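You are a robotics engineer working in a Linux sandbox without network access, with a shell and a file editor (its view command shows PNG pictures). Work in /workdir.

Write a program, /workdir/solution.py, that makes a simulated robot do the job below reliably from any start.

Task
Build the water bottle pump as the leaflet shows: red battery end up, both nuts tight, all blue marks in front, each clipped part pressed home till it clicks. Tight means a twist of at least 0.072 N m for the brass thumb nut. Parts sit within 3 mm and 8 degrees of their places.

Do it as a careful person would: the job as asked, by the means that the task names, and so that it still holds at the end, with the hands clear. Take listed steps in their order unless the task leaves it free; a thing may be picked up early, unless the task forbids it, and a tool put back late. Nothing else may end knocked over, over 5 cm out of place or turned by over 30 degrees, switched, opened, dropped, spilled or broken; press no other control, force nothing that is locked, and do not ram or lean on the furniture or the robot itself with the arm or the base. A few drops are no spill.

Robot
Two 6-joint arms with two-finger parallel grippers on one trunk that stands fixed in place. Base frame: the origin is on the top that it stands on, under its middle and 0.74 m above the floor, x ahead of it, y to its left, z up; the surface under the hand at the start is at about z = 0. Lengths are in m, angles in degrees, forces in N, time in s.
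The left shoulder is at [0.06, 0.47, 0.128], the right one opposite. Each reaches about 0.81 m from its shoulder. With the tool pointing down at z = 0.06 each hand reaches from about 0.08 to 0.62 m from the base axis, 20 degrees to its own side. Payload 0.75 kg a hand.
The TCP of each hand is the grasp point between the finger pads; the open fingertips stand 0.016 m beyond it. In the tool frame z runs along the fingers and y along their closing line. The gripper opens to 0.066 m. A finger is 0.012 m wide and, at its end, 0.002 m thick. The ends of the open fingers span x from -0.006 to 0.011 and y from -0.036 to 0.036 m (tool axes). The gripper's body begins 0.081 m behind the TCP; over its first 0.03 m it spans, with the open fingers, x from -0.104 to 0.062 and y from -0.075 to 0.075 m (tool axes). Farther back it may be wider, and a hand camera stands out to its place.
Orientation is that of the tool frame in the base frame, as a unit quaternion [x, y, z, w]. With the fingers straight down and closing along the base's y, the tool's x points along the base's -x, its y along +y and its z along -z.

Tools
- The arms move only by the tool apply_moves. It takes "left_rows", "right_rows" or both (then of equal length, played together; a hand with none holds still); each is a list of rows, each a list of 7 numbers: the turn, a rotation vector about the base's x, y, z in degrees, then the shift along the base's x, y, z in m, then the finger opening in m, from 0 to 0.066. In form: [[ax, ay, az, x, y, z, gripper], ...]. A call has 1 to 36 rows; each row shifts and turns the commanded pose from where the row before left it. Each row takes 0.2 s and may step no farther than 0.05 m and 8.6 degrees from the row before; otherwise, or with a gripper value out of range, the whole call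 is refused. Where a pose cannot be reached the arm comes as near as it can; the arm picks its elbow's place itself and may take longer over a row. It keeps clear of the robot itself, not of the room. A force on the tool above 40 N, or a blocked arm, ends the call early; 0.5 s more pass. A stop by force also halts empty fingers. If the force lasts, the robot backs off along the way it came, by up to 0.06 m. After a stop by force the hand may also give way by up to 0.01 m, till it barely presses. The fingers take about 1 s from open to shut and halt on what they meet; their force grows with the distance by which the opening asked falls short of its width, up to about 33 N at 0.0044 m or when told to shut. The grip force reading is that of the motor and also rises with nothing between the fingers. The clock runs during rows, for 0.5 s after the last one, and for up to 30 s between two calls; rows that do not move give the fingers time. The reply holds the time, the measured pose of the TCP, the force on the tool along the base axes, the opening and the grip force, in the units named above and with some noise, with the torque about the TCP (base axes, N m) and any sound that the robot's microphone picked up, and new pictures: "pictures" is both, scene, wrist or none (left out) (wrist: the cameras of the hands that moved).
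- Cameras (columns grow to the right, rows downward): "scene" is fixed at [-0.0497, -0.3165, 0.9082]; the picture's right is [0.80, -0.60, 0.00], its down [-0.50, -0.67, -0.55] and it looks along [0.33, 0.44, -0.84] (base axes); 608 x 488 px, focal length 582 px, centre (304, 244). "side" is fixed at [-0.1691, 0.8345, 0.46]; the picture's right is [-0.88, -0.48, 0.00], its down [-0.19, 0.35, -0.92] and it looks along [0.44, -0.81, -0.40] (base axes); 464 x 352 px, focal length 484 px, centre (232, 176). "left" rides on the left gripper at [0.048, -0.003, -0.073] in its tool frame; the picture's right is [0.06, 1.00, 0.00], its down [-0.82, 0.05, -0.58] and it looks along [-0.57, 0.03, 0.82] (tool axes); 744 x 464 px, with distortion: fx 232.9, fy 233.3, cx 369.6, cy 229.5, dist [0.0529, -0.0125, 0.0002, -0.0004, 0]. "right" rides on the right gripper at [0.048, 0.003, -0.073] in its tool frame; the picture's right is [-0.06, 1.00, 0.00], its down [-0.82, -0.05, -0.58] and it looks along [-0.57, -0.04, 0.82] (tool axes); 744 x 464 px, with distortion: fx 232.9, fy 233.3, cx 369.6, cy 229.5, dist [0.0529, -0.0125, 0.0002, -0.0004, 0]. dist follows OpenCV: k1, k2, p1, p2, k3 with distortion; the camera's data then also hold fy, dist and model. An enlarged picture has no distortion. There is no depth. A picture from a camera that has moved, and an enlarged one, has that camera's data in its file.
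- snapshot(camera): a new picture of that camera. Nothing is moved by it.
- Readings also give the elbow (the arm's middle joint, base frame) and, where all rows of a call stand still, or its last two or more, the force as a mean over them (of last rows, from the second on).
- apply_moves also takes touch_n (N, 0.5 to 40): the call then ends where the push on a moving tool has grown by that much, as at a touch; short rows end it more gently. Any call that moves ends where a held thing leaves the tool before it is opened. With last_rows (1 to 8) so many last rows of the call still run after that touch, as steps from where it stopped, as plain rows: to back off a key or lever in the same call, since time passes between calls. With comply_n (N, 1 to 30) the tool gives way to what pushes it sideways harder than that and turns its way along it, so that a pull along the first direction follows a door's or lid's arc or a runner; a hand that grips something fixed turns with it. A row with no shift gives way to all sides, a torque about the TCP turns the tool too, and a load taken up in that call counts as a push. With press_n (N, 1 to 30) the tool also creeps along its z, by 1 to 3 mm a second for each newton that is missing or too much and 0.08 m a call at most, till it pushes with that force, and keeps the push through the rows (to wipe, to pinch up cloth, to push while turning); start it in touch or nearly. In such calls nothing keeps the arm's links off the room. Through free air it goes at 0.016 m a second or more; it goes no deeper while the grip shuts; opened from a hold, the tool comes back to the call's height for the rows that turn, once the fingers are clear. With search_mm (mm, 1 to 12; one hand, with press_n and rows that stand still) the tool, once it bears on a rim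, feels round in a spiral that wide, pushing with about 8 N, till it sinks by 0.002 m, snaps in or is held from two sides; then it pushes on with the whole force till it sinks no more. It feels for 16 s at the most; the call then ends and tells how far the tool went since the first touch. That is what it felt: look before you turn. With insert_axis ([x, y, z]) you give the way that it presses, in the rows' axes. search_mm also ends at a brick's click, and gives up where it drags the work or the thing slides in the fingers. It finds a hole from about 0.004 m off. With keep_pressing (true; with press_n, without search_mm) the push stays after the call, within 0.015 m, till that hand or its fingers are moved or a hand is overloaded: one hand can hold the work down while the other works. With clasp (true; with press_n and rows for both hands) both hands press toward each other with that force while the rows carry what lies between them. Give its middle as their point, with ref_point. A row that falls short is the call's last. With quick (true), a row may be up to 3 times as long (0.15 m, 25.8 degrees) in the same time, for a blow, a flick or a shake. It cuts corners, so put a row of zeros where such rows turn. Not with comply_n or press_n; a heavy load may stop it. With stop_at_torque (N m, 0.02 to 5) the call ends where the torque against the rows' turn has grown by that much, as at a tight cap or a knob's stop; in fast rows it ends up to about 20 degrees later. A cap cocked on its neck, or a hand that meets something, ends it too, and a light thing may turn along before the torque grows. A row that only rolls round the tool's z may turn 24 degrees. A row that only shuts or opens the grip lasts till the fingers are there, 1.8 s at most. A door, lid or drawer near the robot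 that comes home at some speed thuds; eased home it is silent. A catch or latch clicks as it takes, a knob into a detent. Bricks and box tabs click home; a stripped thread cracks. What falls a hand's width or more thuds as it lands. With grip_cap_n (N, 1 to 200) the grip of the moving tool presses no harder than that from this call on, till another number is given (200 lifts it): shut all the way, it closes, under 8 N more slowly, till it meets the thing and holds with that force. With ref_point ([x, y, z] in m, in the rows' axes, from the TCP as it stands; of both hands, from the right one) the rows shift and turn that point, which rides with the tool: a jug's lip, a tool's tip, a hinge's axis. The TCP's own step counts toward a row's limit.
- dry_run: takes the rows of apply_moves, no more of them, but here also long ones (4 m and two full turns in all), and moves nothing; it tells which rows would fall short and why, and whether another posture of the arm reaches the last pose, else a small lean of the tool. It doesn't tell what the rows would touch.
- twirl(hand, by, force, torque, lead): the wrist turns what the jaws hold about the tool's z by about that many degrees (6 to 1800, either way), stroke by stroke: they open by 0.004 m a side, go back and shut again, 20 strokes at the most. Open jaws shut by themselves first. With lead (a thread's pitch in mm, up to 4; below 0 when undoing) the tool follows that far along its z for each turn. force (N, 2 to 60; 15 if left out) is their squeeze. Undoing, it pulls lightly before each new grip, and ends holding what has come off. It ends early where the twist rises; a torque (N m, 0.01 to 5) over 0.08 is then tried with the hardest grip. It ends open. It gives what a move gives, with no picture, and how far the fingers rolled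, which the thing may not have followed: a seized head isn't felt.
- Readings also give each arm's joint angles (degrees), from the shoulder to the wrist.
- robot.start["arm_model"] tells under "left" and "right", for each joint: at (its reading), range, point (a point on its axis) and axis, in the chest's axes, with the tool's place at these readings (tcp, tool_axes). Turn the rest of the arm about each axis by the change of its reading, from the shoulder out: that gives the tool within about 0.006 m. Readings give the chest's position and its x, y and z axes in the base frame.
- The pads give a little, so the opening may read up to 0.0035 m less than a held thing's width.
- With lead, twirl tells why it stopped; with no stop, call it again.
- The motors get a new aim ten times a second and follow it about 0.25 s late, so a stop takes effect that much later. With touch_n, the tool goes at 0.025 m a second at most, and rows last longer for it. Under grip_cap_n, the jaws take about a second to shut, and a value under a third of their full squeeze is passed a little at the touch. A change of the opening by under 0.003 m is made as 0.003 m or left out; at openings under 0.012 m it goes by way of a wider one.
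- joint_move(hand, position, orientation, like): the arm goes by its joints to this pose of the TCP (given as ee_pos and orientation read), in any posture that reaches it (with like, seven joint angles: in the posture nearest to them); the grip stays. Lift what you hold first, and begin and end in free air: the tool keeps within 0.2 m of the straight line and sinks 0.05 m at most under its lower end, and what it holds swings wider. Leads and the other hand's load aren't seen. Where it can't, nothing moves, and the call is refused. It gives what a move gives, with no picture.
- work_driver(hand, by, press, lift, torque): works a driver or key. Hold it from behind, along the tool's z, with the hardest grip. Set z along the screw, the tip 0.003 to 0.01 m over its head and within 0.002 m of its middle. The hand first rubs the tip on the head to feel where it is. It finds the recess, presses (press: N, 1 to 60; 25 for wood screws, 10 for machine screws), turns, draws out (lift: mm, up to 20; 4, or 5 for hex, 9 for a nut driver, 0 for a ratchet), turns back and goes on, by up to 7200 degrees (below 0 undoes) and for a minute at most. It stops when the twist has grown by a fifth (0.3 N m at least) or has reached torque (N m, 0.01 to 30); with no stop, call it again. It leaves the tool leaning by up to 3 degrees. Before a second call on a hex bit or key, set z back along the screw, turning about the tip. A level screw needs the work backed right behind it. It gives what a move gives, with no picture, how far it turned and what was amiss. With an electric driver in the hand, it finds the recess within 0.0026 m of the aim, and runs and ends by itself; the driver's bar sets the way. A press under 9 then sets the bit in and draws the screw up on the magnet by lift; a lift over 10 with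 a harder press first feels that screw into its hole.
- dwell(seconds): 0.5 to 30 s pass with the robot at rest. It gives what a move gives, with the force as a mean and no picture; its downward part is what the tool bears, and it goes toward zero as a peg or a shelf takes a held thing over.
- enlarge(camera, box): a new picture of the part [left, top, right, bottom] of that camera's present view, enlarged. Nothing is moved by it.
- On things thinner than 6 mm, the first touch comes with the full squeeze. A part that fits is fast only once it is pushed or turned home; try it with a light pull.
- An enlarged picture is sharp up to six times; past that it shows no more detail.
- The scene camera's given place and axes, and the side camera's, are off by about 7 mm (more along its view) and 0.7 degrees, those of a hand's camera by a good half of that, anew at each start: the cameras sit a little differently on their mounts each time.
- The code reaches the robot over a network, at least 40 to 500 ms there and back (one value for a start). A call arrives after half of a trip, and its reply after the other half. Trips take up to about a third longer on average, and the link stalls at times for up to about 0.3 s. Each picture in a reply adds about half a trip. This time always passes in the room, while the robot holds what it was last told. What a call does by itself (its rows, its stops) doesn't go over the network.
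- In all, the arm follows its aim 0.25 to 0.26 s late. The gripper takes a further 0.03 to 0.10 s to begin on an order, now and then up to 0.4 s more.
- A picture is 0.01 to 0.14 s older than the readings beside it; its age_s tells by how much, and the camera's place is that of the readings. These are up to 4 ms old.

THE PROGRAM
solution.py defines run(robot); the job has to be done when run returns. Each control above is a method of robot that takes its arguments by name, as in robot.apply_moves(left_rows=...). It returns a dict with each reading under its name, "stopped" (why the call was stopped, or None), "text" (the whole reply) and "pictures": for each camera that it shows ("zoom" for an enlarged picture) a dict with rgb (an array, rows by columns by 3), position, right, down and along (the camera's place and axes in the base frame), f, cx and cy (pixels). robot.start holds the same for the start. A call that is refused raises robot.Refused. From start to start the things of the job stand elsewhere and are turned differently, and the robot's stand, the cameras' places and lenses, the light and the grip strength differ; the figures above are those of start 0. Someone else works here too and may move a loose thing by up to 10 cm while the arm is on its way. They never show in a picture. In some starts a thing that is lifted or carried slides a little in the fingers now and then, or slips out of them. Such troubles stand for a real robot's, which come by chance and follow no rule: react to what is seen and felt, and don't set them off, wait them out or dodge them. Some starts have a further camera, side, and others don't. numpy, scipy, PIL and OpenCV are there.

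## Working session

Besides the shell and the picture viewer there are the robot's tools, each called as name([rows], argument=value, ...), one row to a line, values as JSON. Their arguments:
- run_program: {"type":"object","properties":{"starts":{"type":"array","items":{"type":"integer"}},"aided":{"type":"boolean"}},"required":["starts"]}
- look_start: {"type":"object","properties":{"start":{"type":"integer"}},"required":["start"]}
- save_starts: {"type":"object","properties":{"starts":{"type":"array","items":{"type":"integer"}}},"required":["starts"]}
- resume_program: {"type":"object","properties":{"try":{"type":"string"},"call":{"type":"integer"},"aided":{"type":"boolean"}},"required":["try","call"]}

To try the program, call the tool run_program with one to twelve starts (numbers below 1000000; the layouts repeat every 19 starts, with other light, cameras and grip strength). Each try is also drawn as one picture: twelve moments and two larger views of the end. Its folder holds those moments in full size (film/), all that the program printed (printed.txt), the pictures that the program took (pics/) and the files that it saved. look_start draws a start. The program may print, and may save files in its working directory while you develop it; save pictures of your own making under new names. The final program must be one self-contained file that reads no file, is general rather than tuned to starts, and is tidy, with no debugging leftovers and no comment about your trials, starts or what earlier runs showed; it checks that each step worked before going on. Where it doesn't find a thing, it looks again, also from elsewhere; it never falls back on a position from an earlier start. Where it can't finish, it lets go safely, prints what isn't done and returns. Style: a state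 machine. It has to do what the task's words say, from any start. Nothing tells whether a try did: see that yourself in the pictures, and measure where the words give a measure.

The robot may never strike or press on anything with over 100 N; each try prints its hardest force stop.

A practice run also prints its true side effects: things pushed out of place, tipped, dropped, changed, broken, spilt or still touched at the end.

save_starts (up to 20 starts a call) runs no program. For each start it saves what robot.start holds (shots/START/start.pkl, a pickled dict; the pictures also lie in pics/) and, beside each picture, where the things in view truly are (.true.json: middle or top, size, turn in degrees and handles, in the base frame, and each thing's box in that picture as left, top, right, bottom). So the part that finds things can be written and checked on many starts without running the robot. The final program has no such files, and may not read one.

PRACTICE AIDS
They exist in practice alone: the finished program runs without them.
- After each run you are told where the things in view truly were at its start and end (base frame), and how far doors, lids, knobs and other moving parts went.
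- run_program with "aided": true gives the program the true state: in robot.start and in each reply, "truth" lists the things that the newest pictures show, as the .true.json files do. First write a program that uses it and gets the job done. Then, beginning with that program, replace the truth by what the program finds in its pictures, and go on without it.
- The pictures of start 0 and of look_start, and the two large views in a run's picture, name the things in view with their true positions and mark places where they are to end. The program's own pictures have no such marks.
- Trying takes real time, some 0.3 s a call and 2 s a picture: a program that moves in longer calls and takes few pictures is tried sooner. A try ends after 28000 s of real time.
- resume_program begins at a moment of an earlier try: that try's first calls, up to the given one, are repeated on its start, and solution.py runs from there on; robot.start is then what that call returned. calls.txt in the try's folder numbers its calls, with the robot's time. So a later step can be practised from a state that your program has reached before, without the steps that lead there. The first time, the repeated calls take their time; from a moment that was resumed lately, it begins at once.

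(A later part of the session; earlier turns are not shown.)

```bash
cd /workdir && cat src/e_arm.py src/f_cell.py
```

```text
# ---------------------------------------------------------------------------
# Arms: calibration of joints and camera, and moves that allow for sag and friction
# ---------------------------------------------------------------------------

WIDE_OPEN = 0.066
FINGER = lofted((15.7, -2.8, 7.8, 0, 2), (0, -10.5, 11.5, 0.3, 8), (-20, -20, 18.5, 2.4, 16.5), (-48, -31, 28, 5, 26.5),
                (-78, -22, 19, 6, 26.5))
PALM = [lofted((-72, -37, 25, -80, 80), (-105, -37, 25, -80, 80)),
        lofted((-63, 38, 66, -15, 15), (-100, 20, 66, -15, 15), (-135, 0, 25, -15, 15)),
        lofted((-88, -112, -30, -28, 28), (-145, -122, -30, -28, 28)),
        lofted((-100, -42, 42, -42, 42), (-250, -42, 42, -42, 42))]


def fingers(opening):
    return [(FINGER + EY * opening / 2) * [1, side, 1] for side in (1, -1)]


@lru_cache(maxsize=None)
def hand_hulls(opening_mm):
    return Hulls(*fingers(opening_mm * MM), *PALM)


class Trouble(Exception):
    """A step did not work out."""


def carry_twist(lever):
    """The matrix that restates a twist about a point `lever` farther on."""
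    matrix = np.eye(6)
    matrix[3:, :3] = np.cross(np.eye(3), lever).T
    return matrix


def paced(length, speed):
    """Marks along a way, one for each row, that close up toward its end."""
    left, step = [0.0], min(3 * MM, 0.2 * speed)
    while left[-1] + 1.7 * step < length or left[-1] + 0.2 * speed < length:
        left.append(left[-1] + step)
        step = min(2.5 * step, 0.2 * speed)
    return length - np.array(left[::-1])


class Calibration:
    """The errors of an arm's joint zeros, of its stand and of its camera's mount."""

    DOUBT = np.r_[np.array([1, 0.6, 0.6, 3, 3, 3, 0.4, 0.4, 1.5]) * DEG, np.array([15, 15, 5]) * MM,
                  np.full(3, 0.5 * DEG), np.full(3, 5 * MM)]
    FLOOR = spread_of(0.06, 0.15)

    def __init__(self, chain, mount):
        self.chain, self.drawn_mount, self.sightings = chain, mount, []
        self.spread = np.diag(self.DOUBT ** 2)
        self.adopt(np.zeros(18))

    def adopt(self, errors):
        shoulder = shift(*self.chain.shoulder)
        self.errors, self.zeros = errors, errors[:6]
        self.stand = nudged(shoulder, errors[6:12]) @ inv(shoulder)
        self.mount = nudged(self.drawn_mount, errors[12:])

    def tool(self, q):
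        return self.stand @ self.chain.forward(q + self.zeros)

    def influence(self, q, point):
        """How the errors move a frame at `point` that rides with the camera."""
        T = self.tool(q)
        return np.hstack([carry_twist(point - T[:3, 3]) @ self.chain.jacobian(q + self.zeros),
                          carry_twist(point - self.chain.shoulder),
                          carry_twist(point - apply(T, self.mount[:3, 3])) @ np.kron(np.eye(2), T[:3, :3])])

    def doubt(self, q, point):
        J = self.influence(q, point)
        return J @ self.spread @ J.T + self.FLOOR

    def add(self, q, seen, known, spread):
        """Learn from a thing whose pose is `known` and that the camera has `seen` in its own frame."""
        self.sightings.append((q, seen, known, inv(spread + self.FLOOR)))
        for trust in (1e6, 1e6, 100, 20, 20):
            H = np.diag(self.DOUBT ** -2)
            g = -H @ self.errors
            for q, seen, known, weight in self.sightings:
                miss = twist_between(self.tool(q) @ self.mount @ seen, known)
                weight = weight / (1 + miss @ weight @ miss / trust)
                J = self.influence(q, known[:3, 3])
                H, g = H + J.T @ weight @ J, g + J.T @ weight @ miss
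            self.adopt(self.errors + np.linalg.solve(H, g))
        self.spread = inv(H)


class Arm:
    SAG = np.array([0, 2.4, 2.3, 5, 2, 0]) * DEG
    FRICTION = np.array([0.31, 0.1, 0.1, 0.2, 0.17, 0.25]) * DEG
    LOAD_FRICTION = np.array([0, 1.3, 1.4, 0, 0, 0]) * DEG
    STIFFNESS = np.array([150, 320, 300, 25, 75, 20])

    def __init__(self, robot, name):
        start = robot.start
        self.robot, self.name = robot, name
        self.chain = Chain(start["arm_model"][name], np.array(start["chest position"]))
        self.lens, self.grey = start["pictures"][name], 0.0
        self.note(start)
        self.calibration = Calibration(self.chain, inv(self.chain.forward(self.q)) @ camera_pose(self.lens))
        self.aim, self.opening = self.q, WIDE_OPEN
        self.trim, self.lessons = np.zeros(6), 0
        self.part, self.hold, self.final = None, None, False

    def note(self, reply):
        R = Rotation.from_quat(reply[self.name + "_orientation"]).as_matrix()
        self.q = self.chain.inverse(pose(R, reply[self.name + "_ee_pos"]))
        self.width, self.reply = reply[self.name + "_grip_width"], reply

    @property
    def T(self):
        return self.calibration.tool(self.q)

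    @property
    def camera(self):
        return self.T @ self.calibration.mount

    @property
    def load(self):
        return Body(self.part.shape, self.T @ self.hold)

    def forearm(self, q):
        """Points along the forearm's axis."""
        points = apply(self.calibration.stand, self.chain.links(q + self.calibration.zeros)[1])
        return np.linspace(points[2], points[3], 8)

    def joints(self, T):
        """The readings at which the tool has the pose (or poses) T, and the room that the joints have there."""
        q = self.chain.inverse(inv(self.calibration.stand) @ T)
        read = q - self.calibration.zeros
        return read, np.minimum(self.chain.room(read), q[..., 2] - self.chain.crook - 6 * DEG)

    def play(self, q):
        """The middle and the half width of the band in which the joints may rest beside their aims."""
        T, points, axes = self.chain.links(q)
        levers = (np.cross(EZ, apply(T, -0.1 * EZ) - points) * axes).sum(1)
        return self.SAG * levers + self.trim, self.FRICTION + self.LOAD_FRICTION * np.abs(levers)

    def aim_for(self, q, ways=0):
        sag, friction = self.play(q)
        return q - sag + ways * friction

    def rows_to(self, start, aim):
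        step = twist_between(self.chain.forward(start), self.chain.forward(aim))
        if norm(step[:3]) > 8.5 * DEG or norm(step[3:]) > 0.049:
            return self.rows_to(start, (start + aim) / 2) + self.rows_to((start + aim) / 2, aim)
        return [[*(step[:3] / DEG).tolist(), *step[3:].tolist(), float(self.opening)]]

    def send(self, aims, **options):
        """Play joint aims, one row each."""
        rows = [row for start, aim in zip([self.aim, *aims], aims) for row in self.rows_to(start, aim)]
        self.aim = aims[-1]
        for first in range(0, len(rows), 36):
            self.note(self.robot.apply_moves(**{self.name + "_rows": rows[first:first + 36]}, **options))
            if self.reply["stopped"]:
                self.aim = self.q
                raise Trouble(self.reply["stopped"])

    def take_aim(self):
        """Make the commanded pose known by commanding the present one; only in free air."""
        aim = self.aim_for(self.q)
        T = self.chain.forward(aim)
        self.note(self.robot.joint_move(hand=self.name, position=T[:3, 3].tolist(), like=self.chain.to_reading(aim),
                                        orientation=Rotation.from_matrix(T[:3, :3]).as_quat().tolist()))
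        self.aim = aim

    def follow(self, path, speed=0.22):
        """Go through joint readings, slowing down toward the last."""
        self.trim, self.lessons = np.zeros(6), 0
        path = np.array([self.q, *path])
        legs = np.diff(path, axis=0)
        twists = np.array([self.chain.jacobian(q + leg / 2) @ leg for q, leg in zip(path, legs)])
        marks = np.r_[0, np.cumsum(np.maximum(norm(twists[:, 3:]), 0.32 * norm(twists[:, :3])) + 1e-9)]
        aims = []
        for mark in paced(marks[-1], speed):
            i = min(np.searchsorted(marks, mark), len(legs)) - 1
            q = path[i] + legs[i] * (mark - marks[i]) / (marks[i + 1] - marks[i])
            aims.append(self.aim_for(q, np.sign(legs[i])))
        self.send(aims + aims[-1:])

    def slide(self, move, speed=0.08, first=np.zeros(6), point=FINGERTIP, free=True):
        """Move a point of the tool by the twist `first` at once and then by `move` in a straight line."""
        T, q, aims = nudged(self.chain.forward(self.aim), first * [1, 1, 1, 0, 0, 0]), self.q, []
        aim, start = self.chain.inverse(T), apply(self.T, point) + first[3:]
        for mark in [*paced(norm(move), speed), norm(move)]:
            (sag, friction), tool = self.play(q), self.calibration.tool(q)
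            J = (carry_twist(tool[:3, :3] @ point) @ self.chain.jacobian(q + self.calibration.zeros))[3:]
            steer = inv(self.chain.jacobian(aim))[:, 3:]
            wanted, across = start + mark * unit(move) - apply(tool, point), unit(J[:, 0])
            lead = np.zeros(3)
            if abs(wanted @ across) < 0.25 * MM:
                wanted -= across * (wanted @ across)
                lead = across * (q - sag - aim)[0] / (steer[0] @ across)
            for _ in range(200):
                miss = wanted - J @ (np.clip(q, aim + steer @ lead + sag - friction, aim + steer @ lead + sag + friction) - q)
                if norm(miss) < 0.15 * MM:
                    break
                lead += 0.5 * miss
            T = shift(*lead) @ T
            aim = self.chain.inverse(T)
            q = np.clip(q, aim + sag - friction, aim + sag + friction)
            aims.append(aim)
        self.send(aims)
        if free:
            self.lessons += 1
            self.trim += (self.q - q) / min(self.lessons + 0.3, 3)

    def approach(self, goal, way, stops, point=FINGERTIP):
        """Bring the tool toward a pose along a line, correcting one of its points at each distance (mm) in `stops`."""
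        for left in np.array(stops) * MM:
            miss = apply(goal, point) - left * way - apply(self.T, point)
            askew = twist_between(self.T, goal)[:3]
            askew *= self.lessons == 1 and norm(askew) > 0.7 * DEG
            self.slide(way * (miss @ way), first=np.r_[askew, miss - way * (miss @ way)], point=point)
            trace("  approach", left / MM, (apply(self.T, point) - apply(goal, point) + left * way) / MM, twist_between(goal, self.T)[:3] / DEG)

    def grip(self, opening, **options):
        self.opening = opening
        self.send([self.aim], **options)

    def view(self, points):
        """An enlarged picture of the hand's camera that just holds the points, with the fingers masked."""
        lens, local = self.lens, apply(inv(self.camera), points)
        rays = local[:, :2] / np.maximum(local[:, 2:], 0.01)
        square = np.minimum((rays ** 2).sum(1, keepdims=True), 4)
        pixels = rays * (1 + lens["dist"][0] * square + lens["dist"][1] * square ** 2) * lens["f"] + [lens["cx"], lens["cy"]]
        full = np.array(lens["rgb"].shape[1::-1])
        size = np.clip(np.ptp(pixels, axis=0), full[1] / 6, full)
        corner = np.clip((pixels.min(0) + pixels.max(0) - size) / 2, 0, full - size)
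        for _ in range(4):
            before = self.T[:3, 3]
            picture = self.robot.enlarge(camera=self.name, box=np.r_[corner, corner + size].tolist())["pictures"]["zoom"]
            self.q = self.chain.inverse(camera_pose(picture) @ inv(self.calibration.drawn_mount))
            if norm(self.T[:3, 3] - before) < 0.8 * MM:
                break
        masks = [np.vstack([ball(corner, 0.6 * MM) for corner in apply(self.T, finger)]) for finger in fingers(self.width)]
        return View(picture, self.camera, masks, self.grey)


# ---------------------------------------------------------------------------
# The work cell: what is in the way, and how the hands get about and look
# ---------------------------------------------------------------------------

KEEP_OUT = [lofted((-9, -900, 900, -900, 900), (-300, -900, 900, -900, 900)),
            lofted((0, -155, 115, -310, 310), (-99, -155, 115, -310, 310)),
            lofted((-9, 168, 400, -340, 160), (270, 316, 400, -340, 160)),
            lofted((-9, 122, 400, 187, 600), (80, 122, 400, 187, 600)),
            lofted((-9, -170, 400, 362, 600), (48, -170, 400, 362, 600))]
UNSEEN = lofted((-9, -400, 400, -600, 600), (150, -400, 400, -600, 600))
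TRUNK = [lofted((0, -60, 60, -60, 60), (900, -160, 60, -160, 160)),
         *(lofted((0, -100, 135, y - 85, y + 85), (100, -100, 120, y - 70, y + 70)) for y in (-470, 470))]
FOREARM_RADIUS = 0.05
GAZE = unit(np.array([0, -0.5, 1]))
ATTITUDES = np.array([turn(EZ, way) @ turn(EX, tilt) @ turn(EZ, roll - way) @ pose(DOWN)
                      for tilt in (0, 15, 30, 45) for way in range(0, 360 if tilt else 1, 30) for roll in range(0, 360, 20)])


class Obstacles:
    CELL = 0.016

    def __init__(self, points, zones):
        cells, self.cell_of = np.unique(np.round(points / self.CELL), axis=0, return_inverse=True)
        self.points, self.cells, self.zones = points, cells * self.CELL, zones

    def gap_to(self, thing, points, T, enough):
        """How far a thing at the pose T, with its own points, is from the obstacles; `enough` at the most."""
        R, p = T[:3, :3], T[:3, 3]
        gap = min(enough, self.zones.distance(apply(T, points)).min())
        if gap > -3 * MM:
            near = thing.distance((self.cells - p) @ R) < gap + 0.87 * self.CELL
            if near.any():
                gap = min(gap, thing.distance((self.points[near[self.cell_of.ravel()]] - p) @ R).min())
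        return gap

    def hand_gap(self, T, opening, enough=0.02):
        hand = hand_hulls(round(opening / MM))
        return self.gap_to(hand, hand.points, T, enough)

    def body_gap(self, body, enough=0.02):
        return self.gap_to(body.shape, body.shape.hull[::3], body.T, enough)

    def forearm_gap(self, arm, q):
        forearm = arm.forearm(q)
        return min(self.zones.distance(forearm).min(), norm(self.cells - forearm[:, None]).min()) - FOREARM_RADIUS

    def arm_gap(self, arm, q, enough=0.02):
        """The same for an arm at the readings q, with what it holds."""
        T = arm.calibration.tool(q)
        gap = self.hand_gap(T, max(arm.opening, arm.width), min(self.forearm_gap(arm, q), enough))
        return self.body_gap(Body(arm.part.shape, T @ arm.hold), gap) if arm.part else gap


class Cell:
    """The arms, the board with the pump's base (its pose is `frame`) and the parts."""

    def __init__(self, robot):
        self.robot = robot
        self.arms = [Arm(robot, "left"), Arm(robot, "right")]
        self.parts = [Part(KINDS[name].shape, None, name, shift(0, y * MM, z * MM)) for name, y, z in STEPS]
        self.fixtures, self.frame, self.zones = [], None, None

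    def lay_out(self, frame, surveyed):
        self.frame = frame
        self.fixtures = [Body(shape, frame) for shape in (BOARD, BASE, *HOLDERS)]
        self.zones = Hulls(*(apply(frame, zone) for zone in KEEP_OUT + [UNSEEN] * (not surveyed)), *TRUNK)

    def other(self, arm):
        return self.arms[arm is self.arms[0]]

    def bodies(self, without=()):
        """The fixtures and those parts whose places are known and that no hand holds."""
        held = [arm.part for arm in self.arms]
        return self.fixtures + [part for part in self.parts if part.T is not None and part not in (*held, *without)]

    def obstacles(self, without=(), arm=None):
        """What the hands have to keep off; for a given arm that includes the other one."""
        points = [apply(body.T, body.shape.hull) for body in self.bodies(without)[1:]]
        if arm:
            other = self.other(arm)
            points.append(apply(other.T, hand_hulls(round(other.width / MM)).points))
            points += [ball(point, FOREARM_RADIUS) for point in other.forearm(other.q)]
            if other.part and other.part not in without:
                points.append(apply(other.T @ other.hold, other.part.shape.hull))
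        return Obstacles(np.vstack(points), self.zones)

    def route(self, arm, q, obstacles):
        """Joint readings that lead clear of everything to q, by as low a way as there is, or None."""
        def leg_is_clear(a, b):
            length = np.abs(b - a) @ [0.6, 0.6, 0.45, 0.25, 0.25, 0.12]
            for t in sorted(spaced(length, 0.02), key=lambda t: abs(t - 0.5)):
                here = a + t * (b - a)
                needed = min(0.018, *(gap - 1.5 * MM + 0.03 * np.abs(here - end).max() for end, gap in ends))
                if obstacles.arm_gap(arm, here, needed) < needed:
                    return False
            return True

        def raised(end):
            T, above = arm.calibration.tool(end), [(0.0, end)]
            inward = unit((arm.chain.shoulder - T[:3, 3]) * [1, 1, 0])
            for height, pull in itertools.product((0.03, 0.06, 0.1, 0.15, 0.22), (0, 0.6, -0.4)):
                over, room = arm.joints(shift(*(height * (EZ + pull * inward))) @ T)
                if room > 2 * DEG:
                    above.append((height * (1 + abs(pull)), over))
            waist_out = np.eye(6)[0] * np.sign(arm.chain.shoulder[1]) * 12 * DEG
            above += [(cost + 0.12, over + waist_out) for cost, over in above[:5:4]]
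            return above

        ends = [(end, obstacles.arm_gap(arm, end)) for end in (arm.q, q)]
        pairs = sorted(itertools.product(raised(arm.q), raised(q)), key=lambda pair: pair[0][0] + pair[1][0])
        checked, ends_only, by_home = {}, [], [self.home(arm)]
        for between, ((_, a), (_, b)) in itertools.product((ends_only, by_home), pairs):
            for leg in ((arm.q, a), (b, q), *itertools.pairwise([a, *between, b])):
                key = tuple(map(id, leg))
                if key not in checked:
                    checked[key] = leg_is_clear(*leg)
                if not checked[key]:
                    break
            else:
                return [a, *between, b, q]
        return None

    def travel(self, arm, goals, must=True):
        """Take the arm to the first of some joint readings that it can get to; tell whether it got to one."""
        obstacles = self.obstacles(arm=arm)
        for q in itertools.islice(goals, 6):
            path = self.route(arm, q, obstacles)
            if path:
                arm.follow(path)
                return True
        if must:
            raise Trouble(f"the {arm.name} arm has no clear way")
        return False

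    def home(self, arm):
        return arm.joints(pose(DOWN, (0.29, arm.chain.shoulder[1], 0.25)))[0]

    def park(self, arm):
        if np.abs(arm.q - self.home(arm)).max() > 8 * DEG:
            self.travel(arm, [self.home(arm)])

    def viewpoints(self, arm, target, distance, attitudes=ATTITUDES):
        """Tool poses and joint readings at which the hand's camera sees the target past the fingers."""
        poses = attitudes.copy()
        poses[:, :3, 3] = target - attitudes[:, :3, :3] @ apply(arm.calibration.mount, distance * GAZE)
        q, room = arm.joints(poses)
        return poses[room > 4 * DEG], q[room > 4 * DEG]

    def calibrate(self, arm, count=12):
        """Learn the arm's errors from views of the base, each chosen to tell as much as possible."""
        calibration, known = arm.calibration, self.frame @ shift(z=0.045)
        target, tried, misses = apply(self.frame, 0.06 * EZ), [], 0
        floor, greys = apply(self.frame, level_grid((-0.14, 0.1), (-0.16, 0.16), 0.01)), []
        obstacles = self.obstacles(arm=arm)
        for attempt in range(2 * count):
            unsure = len(calibration.sightings) < 3
            choices = np.vstack([self.viewpoints(arm, target, distance, ATTITUDES[(attempt + k) % 5::5])[1]
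                                 for k, distance in enumerate((0.32, 0.36) if unsure else (0.23, 0.28, 0.35))])
            merits = [np.linalg.slogdet(calibration.doubt(q, known[:3, 3]))[1] - 0.8 * np.abs(q - arm.q).max()
                      - sum(5 * (np.abs(q - old).max() < 0.5) for old in tried) for q in choices]
            self.travel(arm, (q for q in choices[np.argsort(merits)[::-1]] if obstacles.arm_gap(arm, q) > 0.015))
            tried.append(arm.q)
            doubt = calibration.doubt(arm.q, known[:3, 3]) + spread_of(0.7 + 0.5 * misses, 2 + 6 * misses)
            reach, seen = 1.8 * np.sqrt(np.trace(doubt[3:, 3:])), known
            for reach in [reach, 0.012] if reach > 0.015 else [reach]:
                frame = seen @ inv(known) @ self.frame
                view = arm.view(ball(apply(frame, 0.06 * EZ), 0.068 + reach))
                fit = fit_bodies([view], [Body(body.shape, frame) for body in self.fixtures], seen, doubt, reach,
                                 tries=8 if reach > 0.01 else 2, guesses=40 if reach > 0.01 else 4)
                seen, doubt = fit.T, spread_of(2, 8)
            trace("calibrate", arm.name, reach / MM, fit.score, twist_between(known, fit.T) / UNITS)
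            misses = min(misses + 1, 4) if fit.score < 0.5 else 0
            if not misses:
                calibration.add(arm.q, inv(view.T) @ fit.T, known, fit.spread)
                greys.extend(view.colours(floor[view.shows(floor)]))
                if len(calibration.sightings) >= count and norm(fit.T[:3, 3] - known[:3, 3]) < 2 * MM:
                    arm.grey = np.median(greys, axis=0)
                    return
        raise Trouble(f"the {arm.name} arm could not be calibrated")
```

```bash
cd /workdir && cat src/d_vision.py
```

```text
# ---------------------------------------------------------------------------
# Vision: shapes are fitted to the edges in pictures
# ---------------------------------------------------------------------------

def camera_pose(picture):
    axes = np.column_stack([picture["right"], picture["down"], picture["along"]])
    return pose(Rotation.from_matrix(axes).as_matrix(), picture["position"])


def sample(image, pixels):
    """Bilinear samples at pixels given as column + i row; zero outside the image."""
    flat = np.asarray(pixels, np.complex64).ravel()
    padded = np.resize(flat, (-(-len(flat) // 256), 256))
    values = cv2.remap(image, padded.view(np.float32).reshape(-1, 256, 2), None, cv2.INTER_LINEAR)
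    return values.reshape(padded.size, -1)[:len(flat)].reshape(np.shape(pixels) + image.shape[2:])


def response(field_, pixels, normals):
    """How strongly an edge field shows an edge across the given normals."""
    values, doubled = sample(field_, pixels), normals * normals
    return values[..., 0] * doubled.real + values[..., 1] * doubled.imag


# Each paint's ranges of lightness, saturation and hue, on a log scale and compared with the board.
ANY = (-999, 999)
PAINTS = {"red": (ANY, (0.5, 2), (-8, 16)), "brass": (ANY, (0.55, 2), (38, 62)), "cream": (ANY, (0.17, 0.48), (34, 52)),
          "green": (ANY, (0.16, 2), (105, 160)), "sky": (ANY, (0.3, 2), (-178, -153)), "blue": (ANY, (0.33, 2), (-157, -128)),
          "dark": ((-9, -0.4), (-1, 0.22), ANY), "white": ((-0.5, 9), (-1, 0.19), ANY), "steel": ((-1.1, 9), (-1, 0.3), ANY),
          "gloss": ((-9, 0.1), (-1, 0.25), ANY)}


def log_colour(rgb):
    return np.log(rgb + np.float32(8))


def likeness(colours, paint):
    """How well log colours match a paint, from 0 to 1."""
    red, green, blue = np.moveaxis(colours, -1, 0)
    chroma = red - (green + blue) / 2 + 0.866j * (green - blue)
    result = 1.0
    for value, (low, high), ease in zip((colours.mean(-1), np.abs(chroma), np.angle(chroma, True)), PAINTS[paint], (0.3, 0.08, 5)):
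        result = result * np.clip(0.5 + np.minimum(value - low, high - value) / ease, 0, 1)
    return result


class View:
    """A picture without distortion, the pose T of its camera and its field of colour edges.

    Pixels are complex numbers.  The field holds each edge's strength at twice its angle."""

    def __init__(self, picture, T, masks=(), grey=0.0):
        self.rgb, self.T, self.f, self.grey = picture["rgb"], T, picture["f"], grey
        self.centre = complex(picture["cx"], picture["cy"]) - (0.5 + 0.5j)
        self.clear = np.ones(self.rgb.shape[:2], np.float32)
        self.clear[:3], self.clear[-3:], self.clear[:, :3], self.clear[:, -3:] = 0, 0, 0, 0
        for corners in masks:
            cv2.fillConvexPoly(self.clear, self.outline(corners), 0)
        tones = cv2.GaussianBlur(np.sqrt(self.rgb.astype(np.float32) + 12), (0, 0), 0.9)
        gx, gy = cv2.Scharr(tones, -1, 1, 0, scale=1 / 32), cv2.Scharr(tones, -1, 0, 1, scale=1 / 32)
        total = np.ones((1, 3), np.float32)
        self.field = cv2.merge([cv2.transform(gx * gx - gy * gy, total), cv2.transform(2 * gx * gy, total)])
        strength = cv2.magnitude(self.field[..., 0], self.field[..., 1])
        self.noise = 8 * np.median(strength[::5, ::5]) + 0.004
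        self.levels = {0: self.field * (self.clear / (strength + 2 * self.noise))[..., None]}

    @property
    def eye(self):
        return self.T[:3, 3]

    def blurred(self, sigma):
        sigma = round(sigma)
        if sigma not in self.levels:
            self.levels[sigma] = cv2.GaussianBlur(self.levels[0], (0, 0), sigma) * np.float32(np.hypot(1, sigma / 2))
        return self.levels[sigma]

    def local(self, points):
        return (points - self.eye) @ self.T[:3, :3]

    def project(self, points):
        local = self.local(points)
        return self.centre + self.f * (local[..., 0] + 1j * local[..., 1]) / np.maximum(local[..., 2], 0.004)

    def ray(self, pixel):
        offset = (pixel - self.centre) / self.f
        return self.T[:3, :3] @ unit(np.array([offset.real, offset.imag, 1]))

    def centrality(self, pixel):
        """1 well inside the picture, less toward its border."""
        height, width = self.clear.shape
        return min(1, 0.3 + min(pixel.real, width - pixel.real, pixel.imag, height - pixel.imag) / 120)

    def outline(self, points):
        """The convex outline of those points that lie before the camera."""
        pixels = self.project(points[self.local(points)[:, 2] > 0.004])
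        pixels = np.column_stack([pixels.real, pixels.imag]) if len(pixels) else [[-99, -99]]
        return cv2.convexHull(np.clip(pixels, -3e4, 3e4).astype(np.int32))

    def colours(self, points):
        return log_colour(sample(self.rgb, self.project(points))) - self.grey

    def scale(self, points):
        """Pixels per metre at the points."""
        return self.f / np.maximum(self.local(points)[..., 2], 0.004)

    def trace(self, points, tangents):
        """Pixels of edge points and the unit normals of the edges in the picture."""
        pixels = self.project(points)
        along = self.project(points + 0.1 * MM * tangents) - pixels
        return pixels, 1j * along / (np.abs(along) + 1e-12)

    def shows(self, points):
        return sample(self.clear, self.project(points)) > 0.99

    def nearest_edges(self, pixels, normals, spread):
        """For each point the offset along its normal of the likeliest edge, and that edge's clarity."""
        reach = int(2.5 * np.max(spread)) + 2
        offsets = np.arange(-reach, reach + 1.0)
        line = pixels[:, None] + offsets * normals[:, None]
        strength = np.sqrt(np.maximum(response(self.field, line, normals[:, None]), 0))
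        left, middle, right = strength[:, :-2], strength[:, 1:-1], strength[:, 2:]
        clarity = (middle >= left) * (middle > right) * middle ** 2 / (middle ** 2 + self.noise)
        merit = clarity * middle ** 0.25 * np.exp(-0.5 * (offsets[1:-1] / spread[:, None]) ** 2)
        best = np.arange(len(pixels)), merit.argmax(1)
        curve = np.maximum(2 * middle[best] - left[best] - right[best], 1e-9)
        return offsets[1:-1][best[1]] + np.clip(0.5 * (right[best] - left[best]) / curve, -1, 1), clarity[best]


def unhidden(view, points, outward, bodies):
    keep = np.ones(len(points), bool)
    for body in bodies:
        keep[keep] = ~body.hides((points + 0.25 * MM * outward)[keep], view.eye)
    return keep


def visible_edges(view, bodies, others=(), most=500, border=60):
    """Points and tangents of the bodies' edges that the view should show."""
    found = []
    for body in bodies:
        points, tangents, outward = body.shape.edges(apply(inv(body.T), view.eye))
        found.append([apply(body.T, points), tangents @ body.T[:3, :3].T, outward @ body.T[:3, :3].T])
    edges = np.concatenate(found, axis=1)
    pixels, (height, width) = view.project(edges[0]), view.clear.shape
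    inside = (np.abs(pixels.real - width / 2) < width / 2 + border) & (np.abs(pixels.imag - height / 2) < height / 2 + border)
    across = norm(np.cross(edges[1], unit(edges[0] - view.eye)))
    edges = edges[:, inside & (across > np.arange(len(across)) * 0.618 % 1)]
    if edges.shape[1] > 2 * most:
        edges = edges[:, np.linspace(0, edges.shape[1] - 1, 2 * most).astype(int)]
    return edges[:2, unhidden(view, edges[0], edges[2], [*bodies, *others])]


def paint_match(views, body, others=()):
    """How well the faces that the views should show have their paints; small patches count for more."""
    points, normals = apply(body.T, body.shape.points), body.shape.normals @ body.T[:3, :3].T
    matches = {}
    for view in views:
        facing = np.flatnonzero(((unit(view.eye - points) * normals).sum(1) > 0.25) & view.shows(points))
        for paint in set(body.shape.paints[facing]):
            chosen = facing[body.shape.paints[facing] == paint]
            chosen = chosen[::1 + len(chosen) // 80]
            chosen = chosen[unhidden(view, points[chosen], normals[chosen], [body, *others])]
            if len(chosen):
                matches.setdefault(paint, []).extend(likeness(view.colours(points[chosen]), paint))
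    weights = [np.sqrt(len(values)) for values in matches.values()]
    return np.dot(weights, [np.mean(values) for values in matches.values()]) / max(sum(weights), 1)


def spread_of(turns, shifts, axes=np.eye(3), lever=np.zeros(3)):
    """Covariance of a twist from deviations (degrees, mm) along `axes`, turning about a point at -lever."""
    basis = np.zeros((6, 6))
    basis[:3, :3] = axes * turns * DEG
    basis[3:, 3:] = axes * shifts * MM
    basis[3:, :3] = np.cross(basis[:3, :3].T, lever).T
    return basis @ basis.T


@dataclass
class Fit:
    T: np.ndarray
    score: float
    count: int
    spread: np.ndarray
    views: int = 1


def refine(sights, start, prior, spread, widths=(1.5, 1.2, 0.8, 0.5, 0.3, 0.2)):
    """Robust least squares for the pose of edges; sights are (view, points, tangents) in the edges' frame."""
    T, stiffness = start, inv(spread)
    result, slack = Fit(T, 0.0, 0, spread), (0.1 if len(sights) == 1 else 0.25) * MM
    for width in widths:
        H, g = stiffness.copy(), stiffness @ twist_between(T, prior)
        agreement, shares = [], []
        for view, points, tangents in sights:
            if len(points) == 0:
                continue
            points, tangents = apply(T, points), tangents @ T[:3, :3].T
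            shown = view.shows(points)
            if not shown.any():
                continue
            points = points[shown]
            pixels, normals = view.trace(points, tangents[shown])
            scale = view.scale(points)
            search = np.clip(max(width * MM, slack) * scale, 0.8 + 1.5 * width, 14)
            offsets, clarity = view.nearest_edges(pixels, normals, search)
            radial = -((pixels - view.centre) * normals.conj()).real / view.f
            pull = scale[:, None] * np.column_stack([normals.real, normals.imag, radial]) @ view.T[:3, :3].T
            J = np.hstack([np.cross(points - T[:3, 3], pull), pull])
            weights = clarity / (1 + (offsets / search) ** 2) ** 2 / (1 + (0.25 * MM * scale) ** 2)
            H += J.T @ (weights[:, None] * J)
            g += J.T @ (weights * offsets)
            agreement.append(clarity * np.exp(-0.5 * offsets ** 2 / (0.6 + (slack * scale) ** 2)))
            bins = (np.angle(normals ** 2) // (np.pi / 6)).astype(int) % 12
            shares.append(np.bincount(bins)[bins] ** -0.5)
            shares[-1] /= shares[-1].mean()
        if not agreement:
            return Fit(T, 0.0, 0, spread)
        T = nudged(T, np.linalg.solve(H, g))
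        agreement = np.concatenate(agreement) * np.concatenate(shares)
        result = Fit(T, agreement.sum() / (len(agreement) + 8), len(agreement), inv(H), len(shares))
    return result


def best_shifts(view, points, tangents, reach):
    """Scores and shifts across the line of sight, up to `reach`, that lay edges well onto the picture."""
    thin = max(1, len(points) // 130)
    points, tangents = points[::thin], tangents[::thin]
    pixels, normals = view.trace(points, tangents)
    scale = np.median(view.scale(points))
    pitch = max(1.5, reach * scale / 14)
    steps = np.arange(-14, 15) * pitch
    steps = steps[np.abs(steps) <= reach * scale + pitch]
    grid = steps + 1j * steps[:, None]
    scores = response(view.blurred(0.6 * pitch), pixels + grid[..., None], normals).mean(-1).astype(np.float32)
    peaks = (scores == cv2.dilate(scores, np.ones((3, 3)))) & (scores > 0.6 * scores.max())
    return [(score, view.T[:3, :2] @ [move.real, move.imag] / scale) for score, move in zip(scores[peaks], grid[peaks])]


def scattered(spread, count):
    """Twists drawn from a covariance, the first of them zero."""
    draws = np.random.default_rng(count).normal(size=(count, 6))
    draws[0] = 0
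    return draws @ np.linalg.cholesky(spread).T


def fit_bodies(views, bodies, frame, spread, reach, others=(), tries=3, guesses=1):
    """Fit the pose of a frame that carries the bodies; they may lie `reach` off in the first view."""
    def sights_at(T):
        moved, back = [Body(body.shape, T @ inv(frame) @ body.T) for body in bodies], inv(T)
        edges = [visible_edges(view, moved, others) for view in views]
        return [(view, apply(back, e[0]), e[1] @ T[:3, :3]) for view, e in zip(views, edges)]

    sights = sights_at(frame)
    view, points, tangents = sights[0]
    starts = []
    if reach > 0 and len(points) > 8:
        middle = points.mean(0)
        ray = unit(apply(frame, middle) - view.eye)
        for twist in scattered(spread, guesses):
            T = nudged(frame, twist)
            aside = apply(frame, middle) - apply(T, middle)
            T = shift(*(aside - ray * (aside @ ray))) @ T
            starts += [(score, shift(*move) @ T)
                       for score, move in best_shifts(view, apply(T, points), tangents @ T[:3, :3].T, reach)]
    starts = [T for _, T in sorted(starts, key=lambda start: -start[0])[:tries]] or [frame]
    best = max((refine(sights, T, frame, spread) for T in starts), key=lambda fit: fit.score)
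    return refine(sights_at(best.T), best.T, frame, spread, widths=(0.6, 0.3, 0.2, 0.15, 0.15))


def board_guesses(view):
    """Fits of the board to a picture that shows the table, the best first."""
    rim = BOARD.solids[0].rim(2)[:2, ::3]
    points, tangents = apply(BOARD.solids[0].at, rim[0]), rim[1]
    places = np.stack(np.meshgrid(np.arange(0.15, 0.56, 0.01), np.arange(-0.3, 0.31, 0.01), BOARD_TOP), -1)
    edges, peaks = view.blurred(5 * MM * view.scale(places.mean((0, 1, 2)))), []
    for yaw in range(-30, 31, 2):
        T = turn(EZ, yaw)
        scores = response(edges, *view.trace(apply(T, points) + places, apply(T, tangents))).mean(-1).astype(np.float32)
        tops = scores == cv2.dilate(scores, np.ones((5, 5)))
        peaks += [(score, shift(*place[0]) @ T) for score, place in zip(scores[tops], places[tops])]
    fits = [fit_bodies([view], [Body(shape, T) for shape in (BOARD, BASE, *HOLDERS)], T, spread_of([0.7, 0.7, 2], 15),
                       0.015, tries=4, guesses=20)
            for _, T in sorted(peaks, key=lambda peak: -peak[0])[:4]]
    return sorted(fits, key=lambda fit: -fit.score)
```

```bash
cd /workdir && cat src/g_find.py
```

```text
# ---------------------------------------------------------------------------
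# Finding loose parts
# ---------------------------------------------------------------------------

# The cues in the order of search, each with the size of its spots.
CUES = {"green": 0.04, "red": 0.015, "sky": 0.03, "brass": 0.014, "cream": 0.024, "dark": 0.056, None: 0.024}
WORK_AREA = Hulls(lofted((-9, -330, 185, -480, 375), (25, -330, 185, -480, 375)))
CLUTTER = [Hulls(zone).points for zone in KEEP_OUT[2:]]
STANDS = [points[points[:, 2] < 0.12] for points in (Hulls(zone).points for zone in TRUNK)]


def floor_height(frame, point):
    """The height of the board or, beside it, of the table."""
    return frame[2, 3] - BOARD_TOP * (BOARD.distance(apply(inv(frame), [point]) * [1, 1, 0])[0] > 1 * MM)


def floor_scale(view, frame):
    """Pixels per metre on the board in the middle of a view."""
    return view.f * view.ray(complex(*view.clear.shape[::-1]) / 2)[2] / (frame[2, 3] - view.eye[2])


def silhouette(view, bodies, margin):
    """A mask of the bodies, wider by so many pixels."""
    mask = np.zeros_like(view.clear)
    for body in bodies:
        for solid in body.shape.solids:
            corners = apply(solid.at, solid.rims[0]) if solid.rims.size else solid.box
            cv2.fillConvexPoly(mask, view.outline(apply(body.T, corners)), 1)
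    return cv2.dilate(mask, np.ones((3 + 2 * int(margin),) * 2))


def unexplained(view, cue, frame, known):
    """How much each pixel of the work area shows of a paint or, without one, of edges, apart from the known bodies."""
    free, scale = np.zeros_like(view.clear), floor_scale(view, frame)
    cv2.fillConvexPoly(free, view.outline(apply(frame, WORK_AREA.points)), 1)
    for points in [apply(frame, zone) for zone in CLUTTER] + STANDS:
        cv2.fillConvexPoly(free, view.outline(points), 0)
    free *= cv2.erode(view.clear, np.ones((7, 7))) * (1 - silhouette(view, known[1:], 1.5 * MM * scale))
    if cue:
        return free * likeness(log_colour(cv2.blur(view.rgb, (3, 3))) - view.grey, cue).astype(np.float32)
    rims = apply(frame @ BOARD.solids[0].at, BOARD.solids[0].rims[0]).reshape(2, -1, 3)
    cv2.polylines(free, [view.outline(rim) for rim in rims], True, 0, 4 + int(1.5 * MM * scale))
    return cv2.dilate(free * (norm(view.levels[0]) > 0.6), np.ones((1 + int(1.2 * MM * scale),) * 2))


def clues(marks, size):
    """Strengths and pixels of the spots, about so many pixels wide, where the marks are densest."""
    density, found = cv2.GaussianBlur(marks[::2, ::2], (0, 0), 0.19 * size), []
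    while len(found) < 5 and density.max() > 0.2:
        row, column = np.unravel_index(density.argmax(), density.shape)
        found.append((density.max(), 2 * complex(column, row)))
        cv2.circle(density, (int(column), int(row)), int(0.6 * size), 0, -1)
    return found


def explained_share(view, marks, pixel, body):
    """How much of the patch of marks at a pixel a body accounts for."""
    scale = view.scale(body.middle)
    labels = cv2.connectedComponents(np.uint8(cv2.GaussianBlur(marks, (0, 0), 4 * MM * scale) > 0.17))[1]
    patch = marks * (labels == labels[int(pixel.imag), int(pixel.real)])
    return (patch * silhouette(view, [body], 2 * MM * scale)).sum() / (patch.sum() + 1)


def placings(kind, frame, view, ray):
    """Scores and poses of ways in which the kind could lie with its telling paint on the ray."""
    shape = kind.shape
    anchors = [shape.points[shape.paints == kind.cue].mean(0)] if kind.cue else [
        part.mean(0) for part in np.array_split(shape.points, int(1 + shape.radius / 0.02))]
    reach = 4 * MM + (0.45 if kind.cue in (None, "dark") else 0.25) * shape.radius
    for tilt in kind.tilts:
        yaws = 1 if kind.round and tilt % 180 == 0 else int(np.clip(shape.radius / 0.0012, 12, 36))
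        for yaw in np.arange(yaws) * 360 / yaws:
            edges = None
            for anchor in anchors:
                T = turn(EZ, yaw) @ turn(EY, tilt) @ shift(*-anchor)
                height, place = -apply(T, shape.hull)[:, 2].min(), frame[:3, 3]
                for _ in range(2):
                    place = view.eye + ray * (floor_height(frame, place) + height - view.eye[2]) / ray[2]
                T = shift(*place) @ T
                if edges is None:
                    edges, origin = visible_edges(view, [Body(shape, T)], most=80, border=300), T[:3, 3]
                if edges.shape[1] > 8:
                    for score, move in best_shifts(view, edges[0] + T[:3, 3] - origin, edges[1], reach):
                        yield score * edges.shape[1] ** 0.2, shift(*(move - ray * move[2] / ray[2])) @ T


def fit_part(views, shape, T, spread, reach, others, **options):
    """Fit a part about its middle; the score tells how well both its edges and its paints match."""
    middle = shift(*shape.middle)
    fit = fit_bodies(views, [Body(shape, T)], T @ middle, spread, reach, others, **options)
    fit.T = fit.T @ inv(middle)
    fit.score *= paint_match(views, Body(shape, fit.T), others) ** 0.7
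    return fit


def ranged(views, shape, T, ray):
    """T moved along a ray to where the views agree with it best."""
    steps, scores = np.arange(-0.022, 0.012, 0.001), 0
    for view in views:
        points, tangents = visible_edges(view, [Body(shape, T)], most=110, border=300)
        if len(points):
            edges = view.blurred(0.5 * MM * view.scale(T[:3, 3]))
            scores += response(edges, *view.trace(points + steps[:, None, None] * ray, tangents)).mean(1)
    return shift(*steps[np.argmax(scores - 2 * np.abs(steps))] * ray) @ T


def merit(fit):
    """A fit's worth beside fits of other shapes or poses: the more edges it explains, the better."""
    return fit.score * (fit.count / fit.views) ** 0.25


def recognise(views, kind, frame, known, ray):
    """The best fit of the kind to what the first view shows along the ray; the other views have to agree."""
    shape, view = kind.shape, views[0]
    starts = sorted(placings(kind, frame, view, ray), key=lambda start: -start[0])[:16]
    starts.sort(key=lambda start: -start[0] * (0.2 + paint_match([view], Body(shape, start[1]))))
    best = Fit(None, 0.0, 0, None)
    for _, T in starts[:6]:
        middle = apply(T, shape.middle)
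        seconds = [other for other in views[1:] if other.shows(ball(middle, 0.4 * shape.radius)).all()][:2]
        near = [body for body in known[1:] if any(in_line(body, other.eye, middle, shape.radius) for other in (view, *seconds))]
        fit = fit_part([view], shape, T, spread_of(7, [6, 6, 4]), 0.15 * shape.radius, near, tries=2, guesses=12)
        if seconds and fit.score > 0.6 * best.score + 0.1:
            T = ranged(seconds, shape, fit.T, unit(middle - view.eye))
            fit = fit_part([view, *seconds], shape, T, spread_of(10, 6), 0, near)
        best = max(best, fit, key=merit)
    return best


def settled(views, shape, fit, others):
    """The fit again, but level, if the part as good as lies or stands level."""
    up = fit.T[2, :3]
    level = unit(up * (np.abs(up) > 0.12))
    if shape is SPOUT or angle(up, level) < 1e-3:
        return fit
    T = shift(*apply(fit.T, shape.middle)) @ pose(fit.T[:3, :3] @ swing(level, up)) @ shift(*-shape.middle)
    again = fit_part(views, shape, T, spread_of([0.02, 0.02, 2], 1), 0, others)
    return again if again.score > 0.93 * fit.score else fit


def in_line(body, eye, target, radius):
    """Whether a body may hide some of a ball round the target."""
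    ray = unit(target - eye)
    along = np.clip((body.middle - eye) @ ray, 0, norm(target - eye))
    return norm(body.middle - eye - along * ray) < body.shape.radius + radius


TILES = [(x, y, 0) for y, way in ((0.26, 1), (0, -1), (-0.26, 1)) for x in (-0.19, -0.04, 0.11)[::way]]
SLANTS = [EZ, *(rot(EZ * way * DEG) @ unit(np.array([-0.5, 0, 1])) for way in (0, 120, 240))]


class Scout(Cell):
    """A cell that can find its parts."""

    def nearest_arm(self, target):
        return min(self.arms, key=lambda arm: norm(target - arm.chain.shoulder))

    def look(self, arm, target, radius, distance, cost):
        """A view of a ball round the target; `cost` rates the camera's attitudes and its directions from the target."""
        self.park(self.other(arm))
        obstacles = self.obstacles(arm=arm)
        for farther in (0, 0.04, 0.1):
            poses, q = self.viewpoints(arm, target, distance + farther)
            costs = cost(poses[:, :3, :3], unit((poses @ arm.calibration.mount)[:, :3, 3] - target))
            q = q[np.argsort(costs + 0.15 * np.abs(q - arm.q).max(1))[:150]]
            if self.travel(arm, (goal for goal in q if obstacles.arm_gap(arm, goal) > 0.012), must=farther == 0.1):
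                return arm.view(ball(target, radius))

    def overlook(self, target, slant=EZ):
        """A wide view of the table round the target."""
        return self.look(self.nearest_arm(target), target, 0.105, 0.38,
                         lambda R, ways: 2 * norm(ways - slant) - 0.7 * np.abs(R[:, 1, 1]))

    def identify(self, views):
        """Give the missing parts the poses that best explain spots in the views."""
        keep(views, "identify", [(p.name, p.T) for p in self.parts], self.frame)
        for cue, size in CUES.items():
            tried = []
            while len(tried) < 12 and (missing := {part.name: part for part in self.missing() if part.kind.cue == cue}):
                known = self.bodies()
                marks = {view: unexplained(view, cue, self.frame, known) for view in views}
                spots = [(strength * view.centrality(pixel), view, pixel) for view in views
                         for strength, pixel in clues(marks[view], size * floor_scale(view, self.frame))
                         if not any(view is old and abs(pixel - old_pixel) < 25 for old, old_pixel in tried)]
                if not spots:
                    break
                _, view, pixel = max(spots, key=lambda spot: spot[0])
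                tried.append((view, pixel))
                ordered, rated = sorted(views, key=lambda other: other is not view), []
                for part in missing.values():
                    fit = recognise(ordered, part.kind, self.frame, known, view.ray(pixel))
                    if fit.score > 0.2:
                        share = explained_share(view, marks[view], pixel, Body(part.shape, fit.T))
                        trace("identify", part.name, fit.score, fit.views, share, fit.T[:3, 3] / MM)
                        fit.score *= 0.6 + 0.4 * share
                        rated.append((merit(fit) * (1 + share), fit, part))
                if rated:
                    _, fit, part = max(rated, key=lambda rating: rating[0])
                    if fit.score > 0.32:
                        trace("identified", part.name)
                        part.T, part.mark_seen = fit.T, False

    def missing(self):
        return [part for part in self.parts if part.T is None]

    def survey(self):
        self.identify([self.overlook(apply(self.frame, tile)) for tile in TILES])
        self.lay_out(self.frame, surveyed=True)

    def search(self, part, focus):
        """Look for a missing part, from the focus outward and then again from other sides."""
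        tiles = sorted(apply(self.frame, TILES), key=lambda tile: norm(tile - focus))
        for slant in SLANTS:
            for target in [focus * [1, 1, 0], *tiles]:
                self.identify([self.overlook(target, slant)])
                if part.T is not None:
                    return
        raise Trouble(f"the {part.name} is nowhere to be seen")

    def close_ups(self, arm, body, margin):
        """Two close views of a body from well apart."""
        radius, distance = body.shape.radius + margin, 0.13 + 1.6 * body.shape.radius
        others = [other for other in self.bodies([body])[1:] if norm(other.middle - body.middle) < other.shape.radius + 0.1]

        def hidden(ways):
            points = body.middle + ways[:, None] * np.arange(0.01, 0.16, 0.01)[:, None]
            return sum((other.distance(points.reshape(-1, 3), 0.008).reshape(len(ways), -1).min(1) < 0.007) for other in others)

        first = self.look(arm, body.middle, radius, distance, lambda R, ways: hidden(ways) + 2 * np.abs(ways[:, 2] - 0.85))
        before = unit(first.eye - body.middle)
        return [first, self.look(arm, body.middle, radius, distance, lambda R, ways: hidden(ways) + np.abs(ways[:, 2] - 0.8)
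                                 + 2.5 * np.maximum(ways @ before - 0.55, 0))]

    def inspect(self, part):
        """Measure a loose part's pose closely; it is missing again if it is not where it was thought to be."""
        middle, others = part.middle, self.bodies([part])
        arm = self.nearest_arm(middle)
        views = self.close_ups(arm, part, 0.012)
        fits = [fit_part(views, part.shape, part.T, spread_of(10, 4), 6 * MM, others[1:], guesses=12),
                *(recognise(views[::way], part.kind, self.frame, others, unit(middle - views[::way][0].eye)) for way in (1, -1))]
        fit = settled(views, part.shape, max(fits, key=lambda fit: merit(fit) * fit.views), others[1:])
        trace("inspect", part.name, fit.score, np.array([f.score for f in fits]), (apply(fit.T, part.shape.middle) - middle) / MM, fit.T[2, :3])
        keep(views, "inspect", part.name, fit.T)
        part.T = fit.T if fit.score > 0.4 and fit.views == 2 else None
        if part.T is None:
            self.search(part, middle)
            raise Trouble(f"the {part.name} was not where it was expected")
        if part.name == "shell":
            self.find_mark(arm, part, views)

    def find_mark(self, arm, part, views):
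        """The shell looks the same four ways round but for its blue mark, which may be underneath."""
        part.mark_seen = False
        for side in (part.T, part.T @ turn(EZ, 180)):
            outward = -side[:3, 0]
            if outward[2] < -0.5:
                continue
            face = part.middle + SHELL.high[0] * outward
            view = max(views, key=lambda view: unit(view.eye - face) @ outward)
            if unit(view.eye - face) @ outward < 0.3:
                view = self.look(arm, face, 0.07, 0.25, lambda R, ways: 2 * norm(ways - unit(outward + EZ)))
            for T in (side, side @ SHELL_TURNS[1]):
                blue = likeness(view.colours(apply(T, SHELL_MARK)), "blue").mean()
                trace("mark", blue, unit(view.eye - face) @ outward)
                keep([view], "mark", part.name, T)
                if blue > 0.3:
                    part.T, part.mark_seen = T, True
                    return
```

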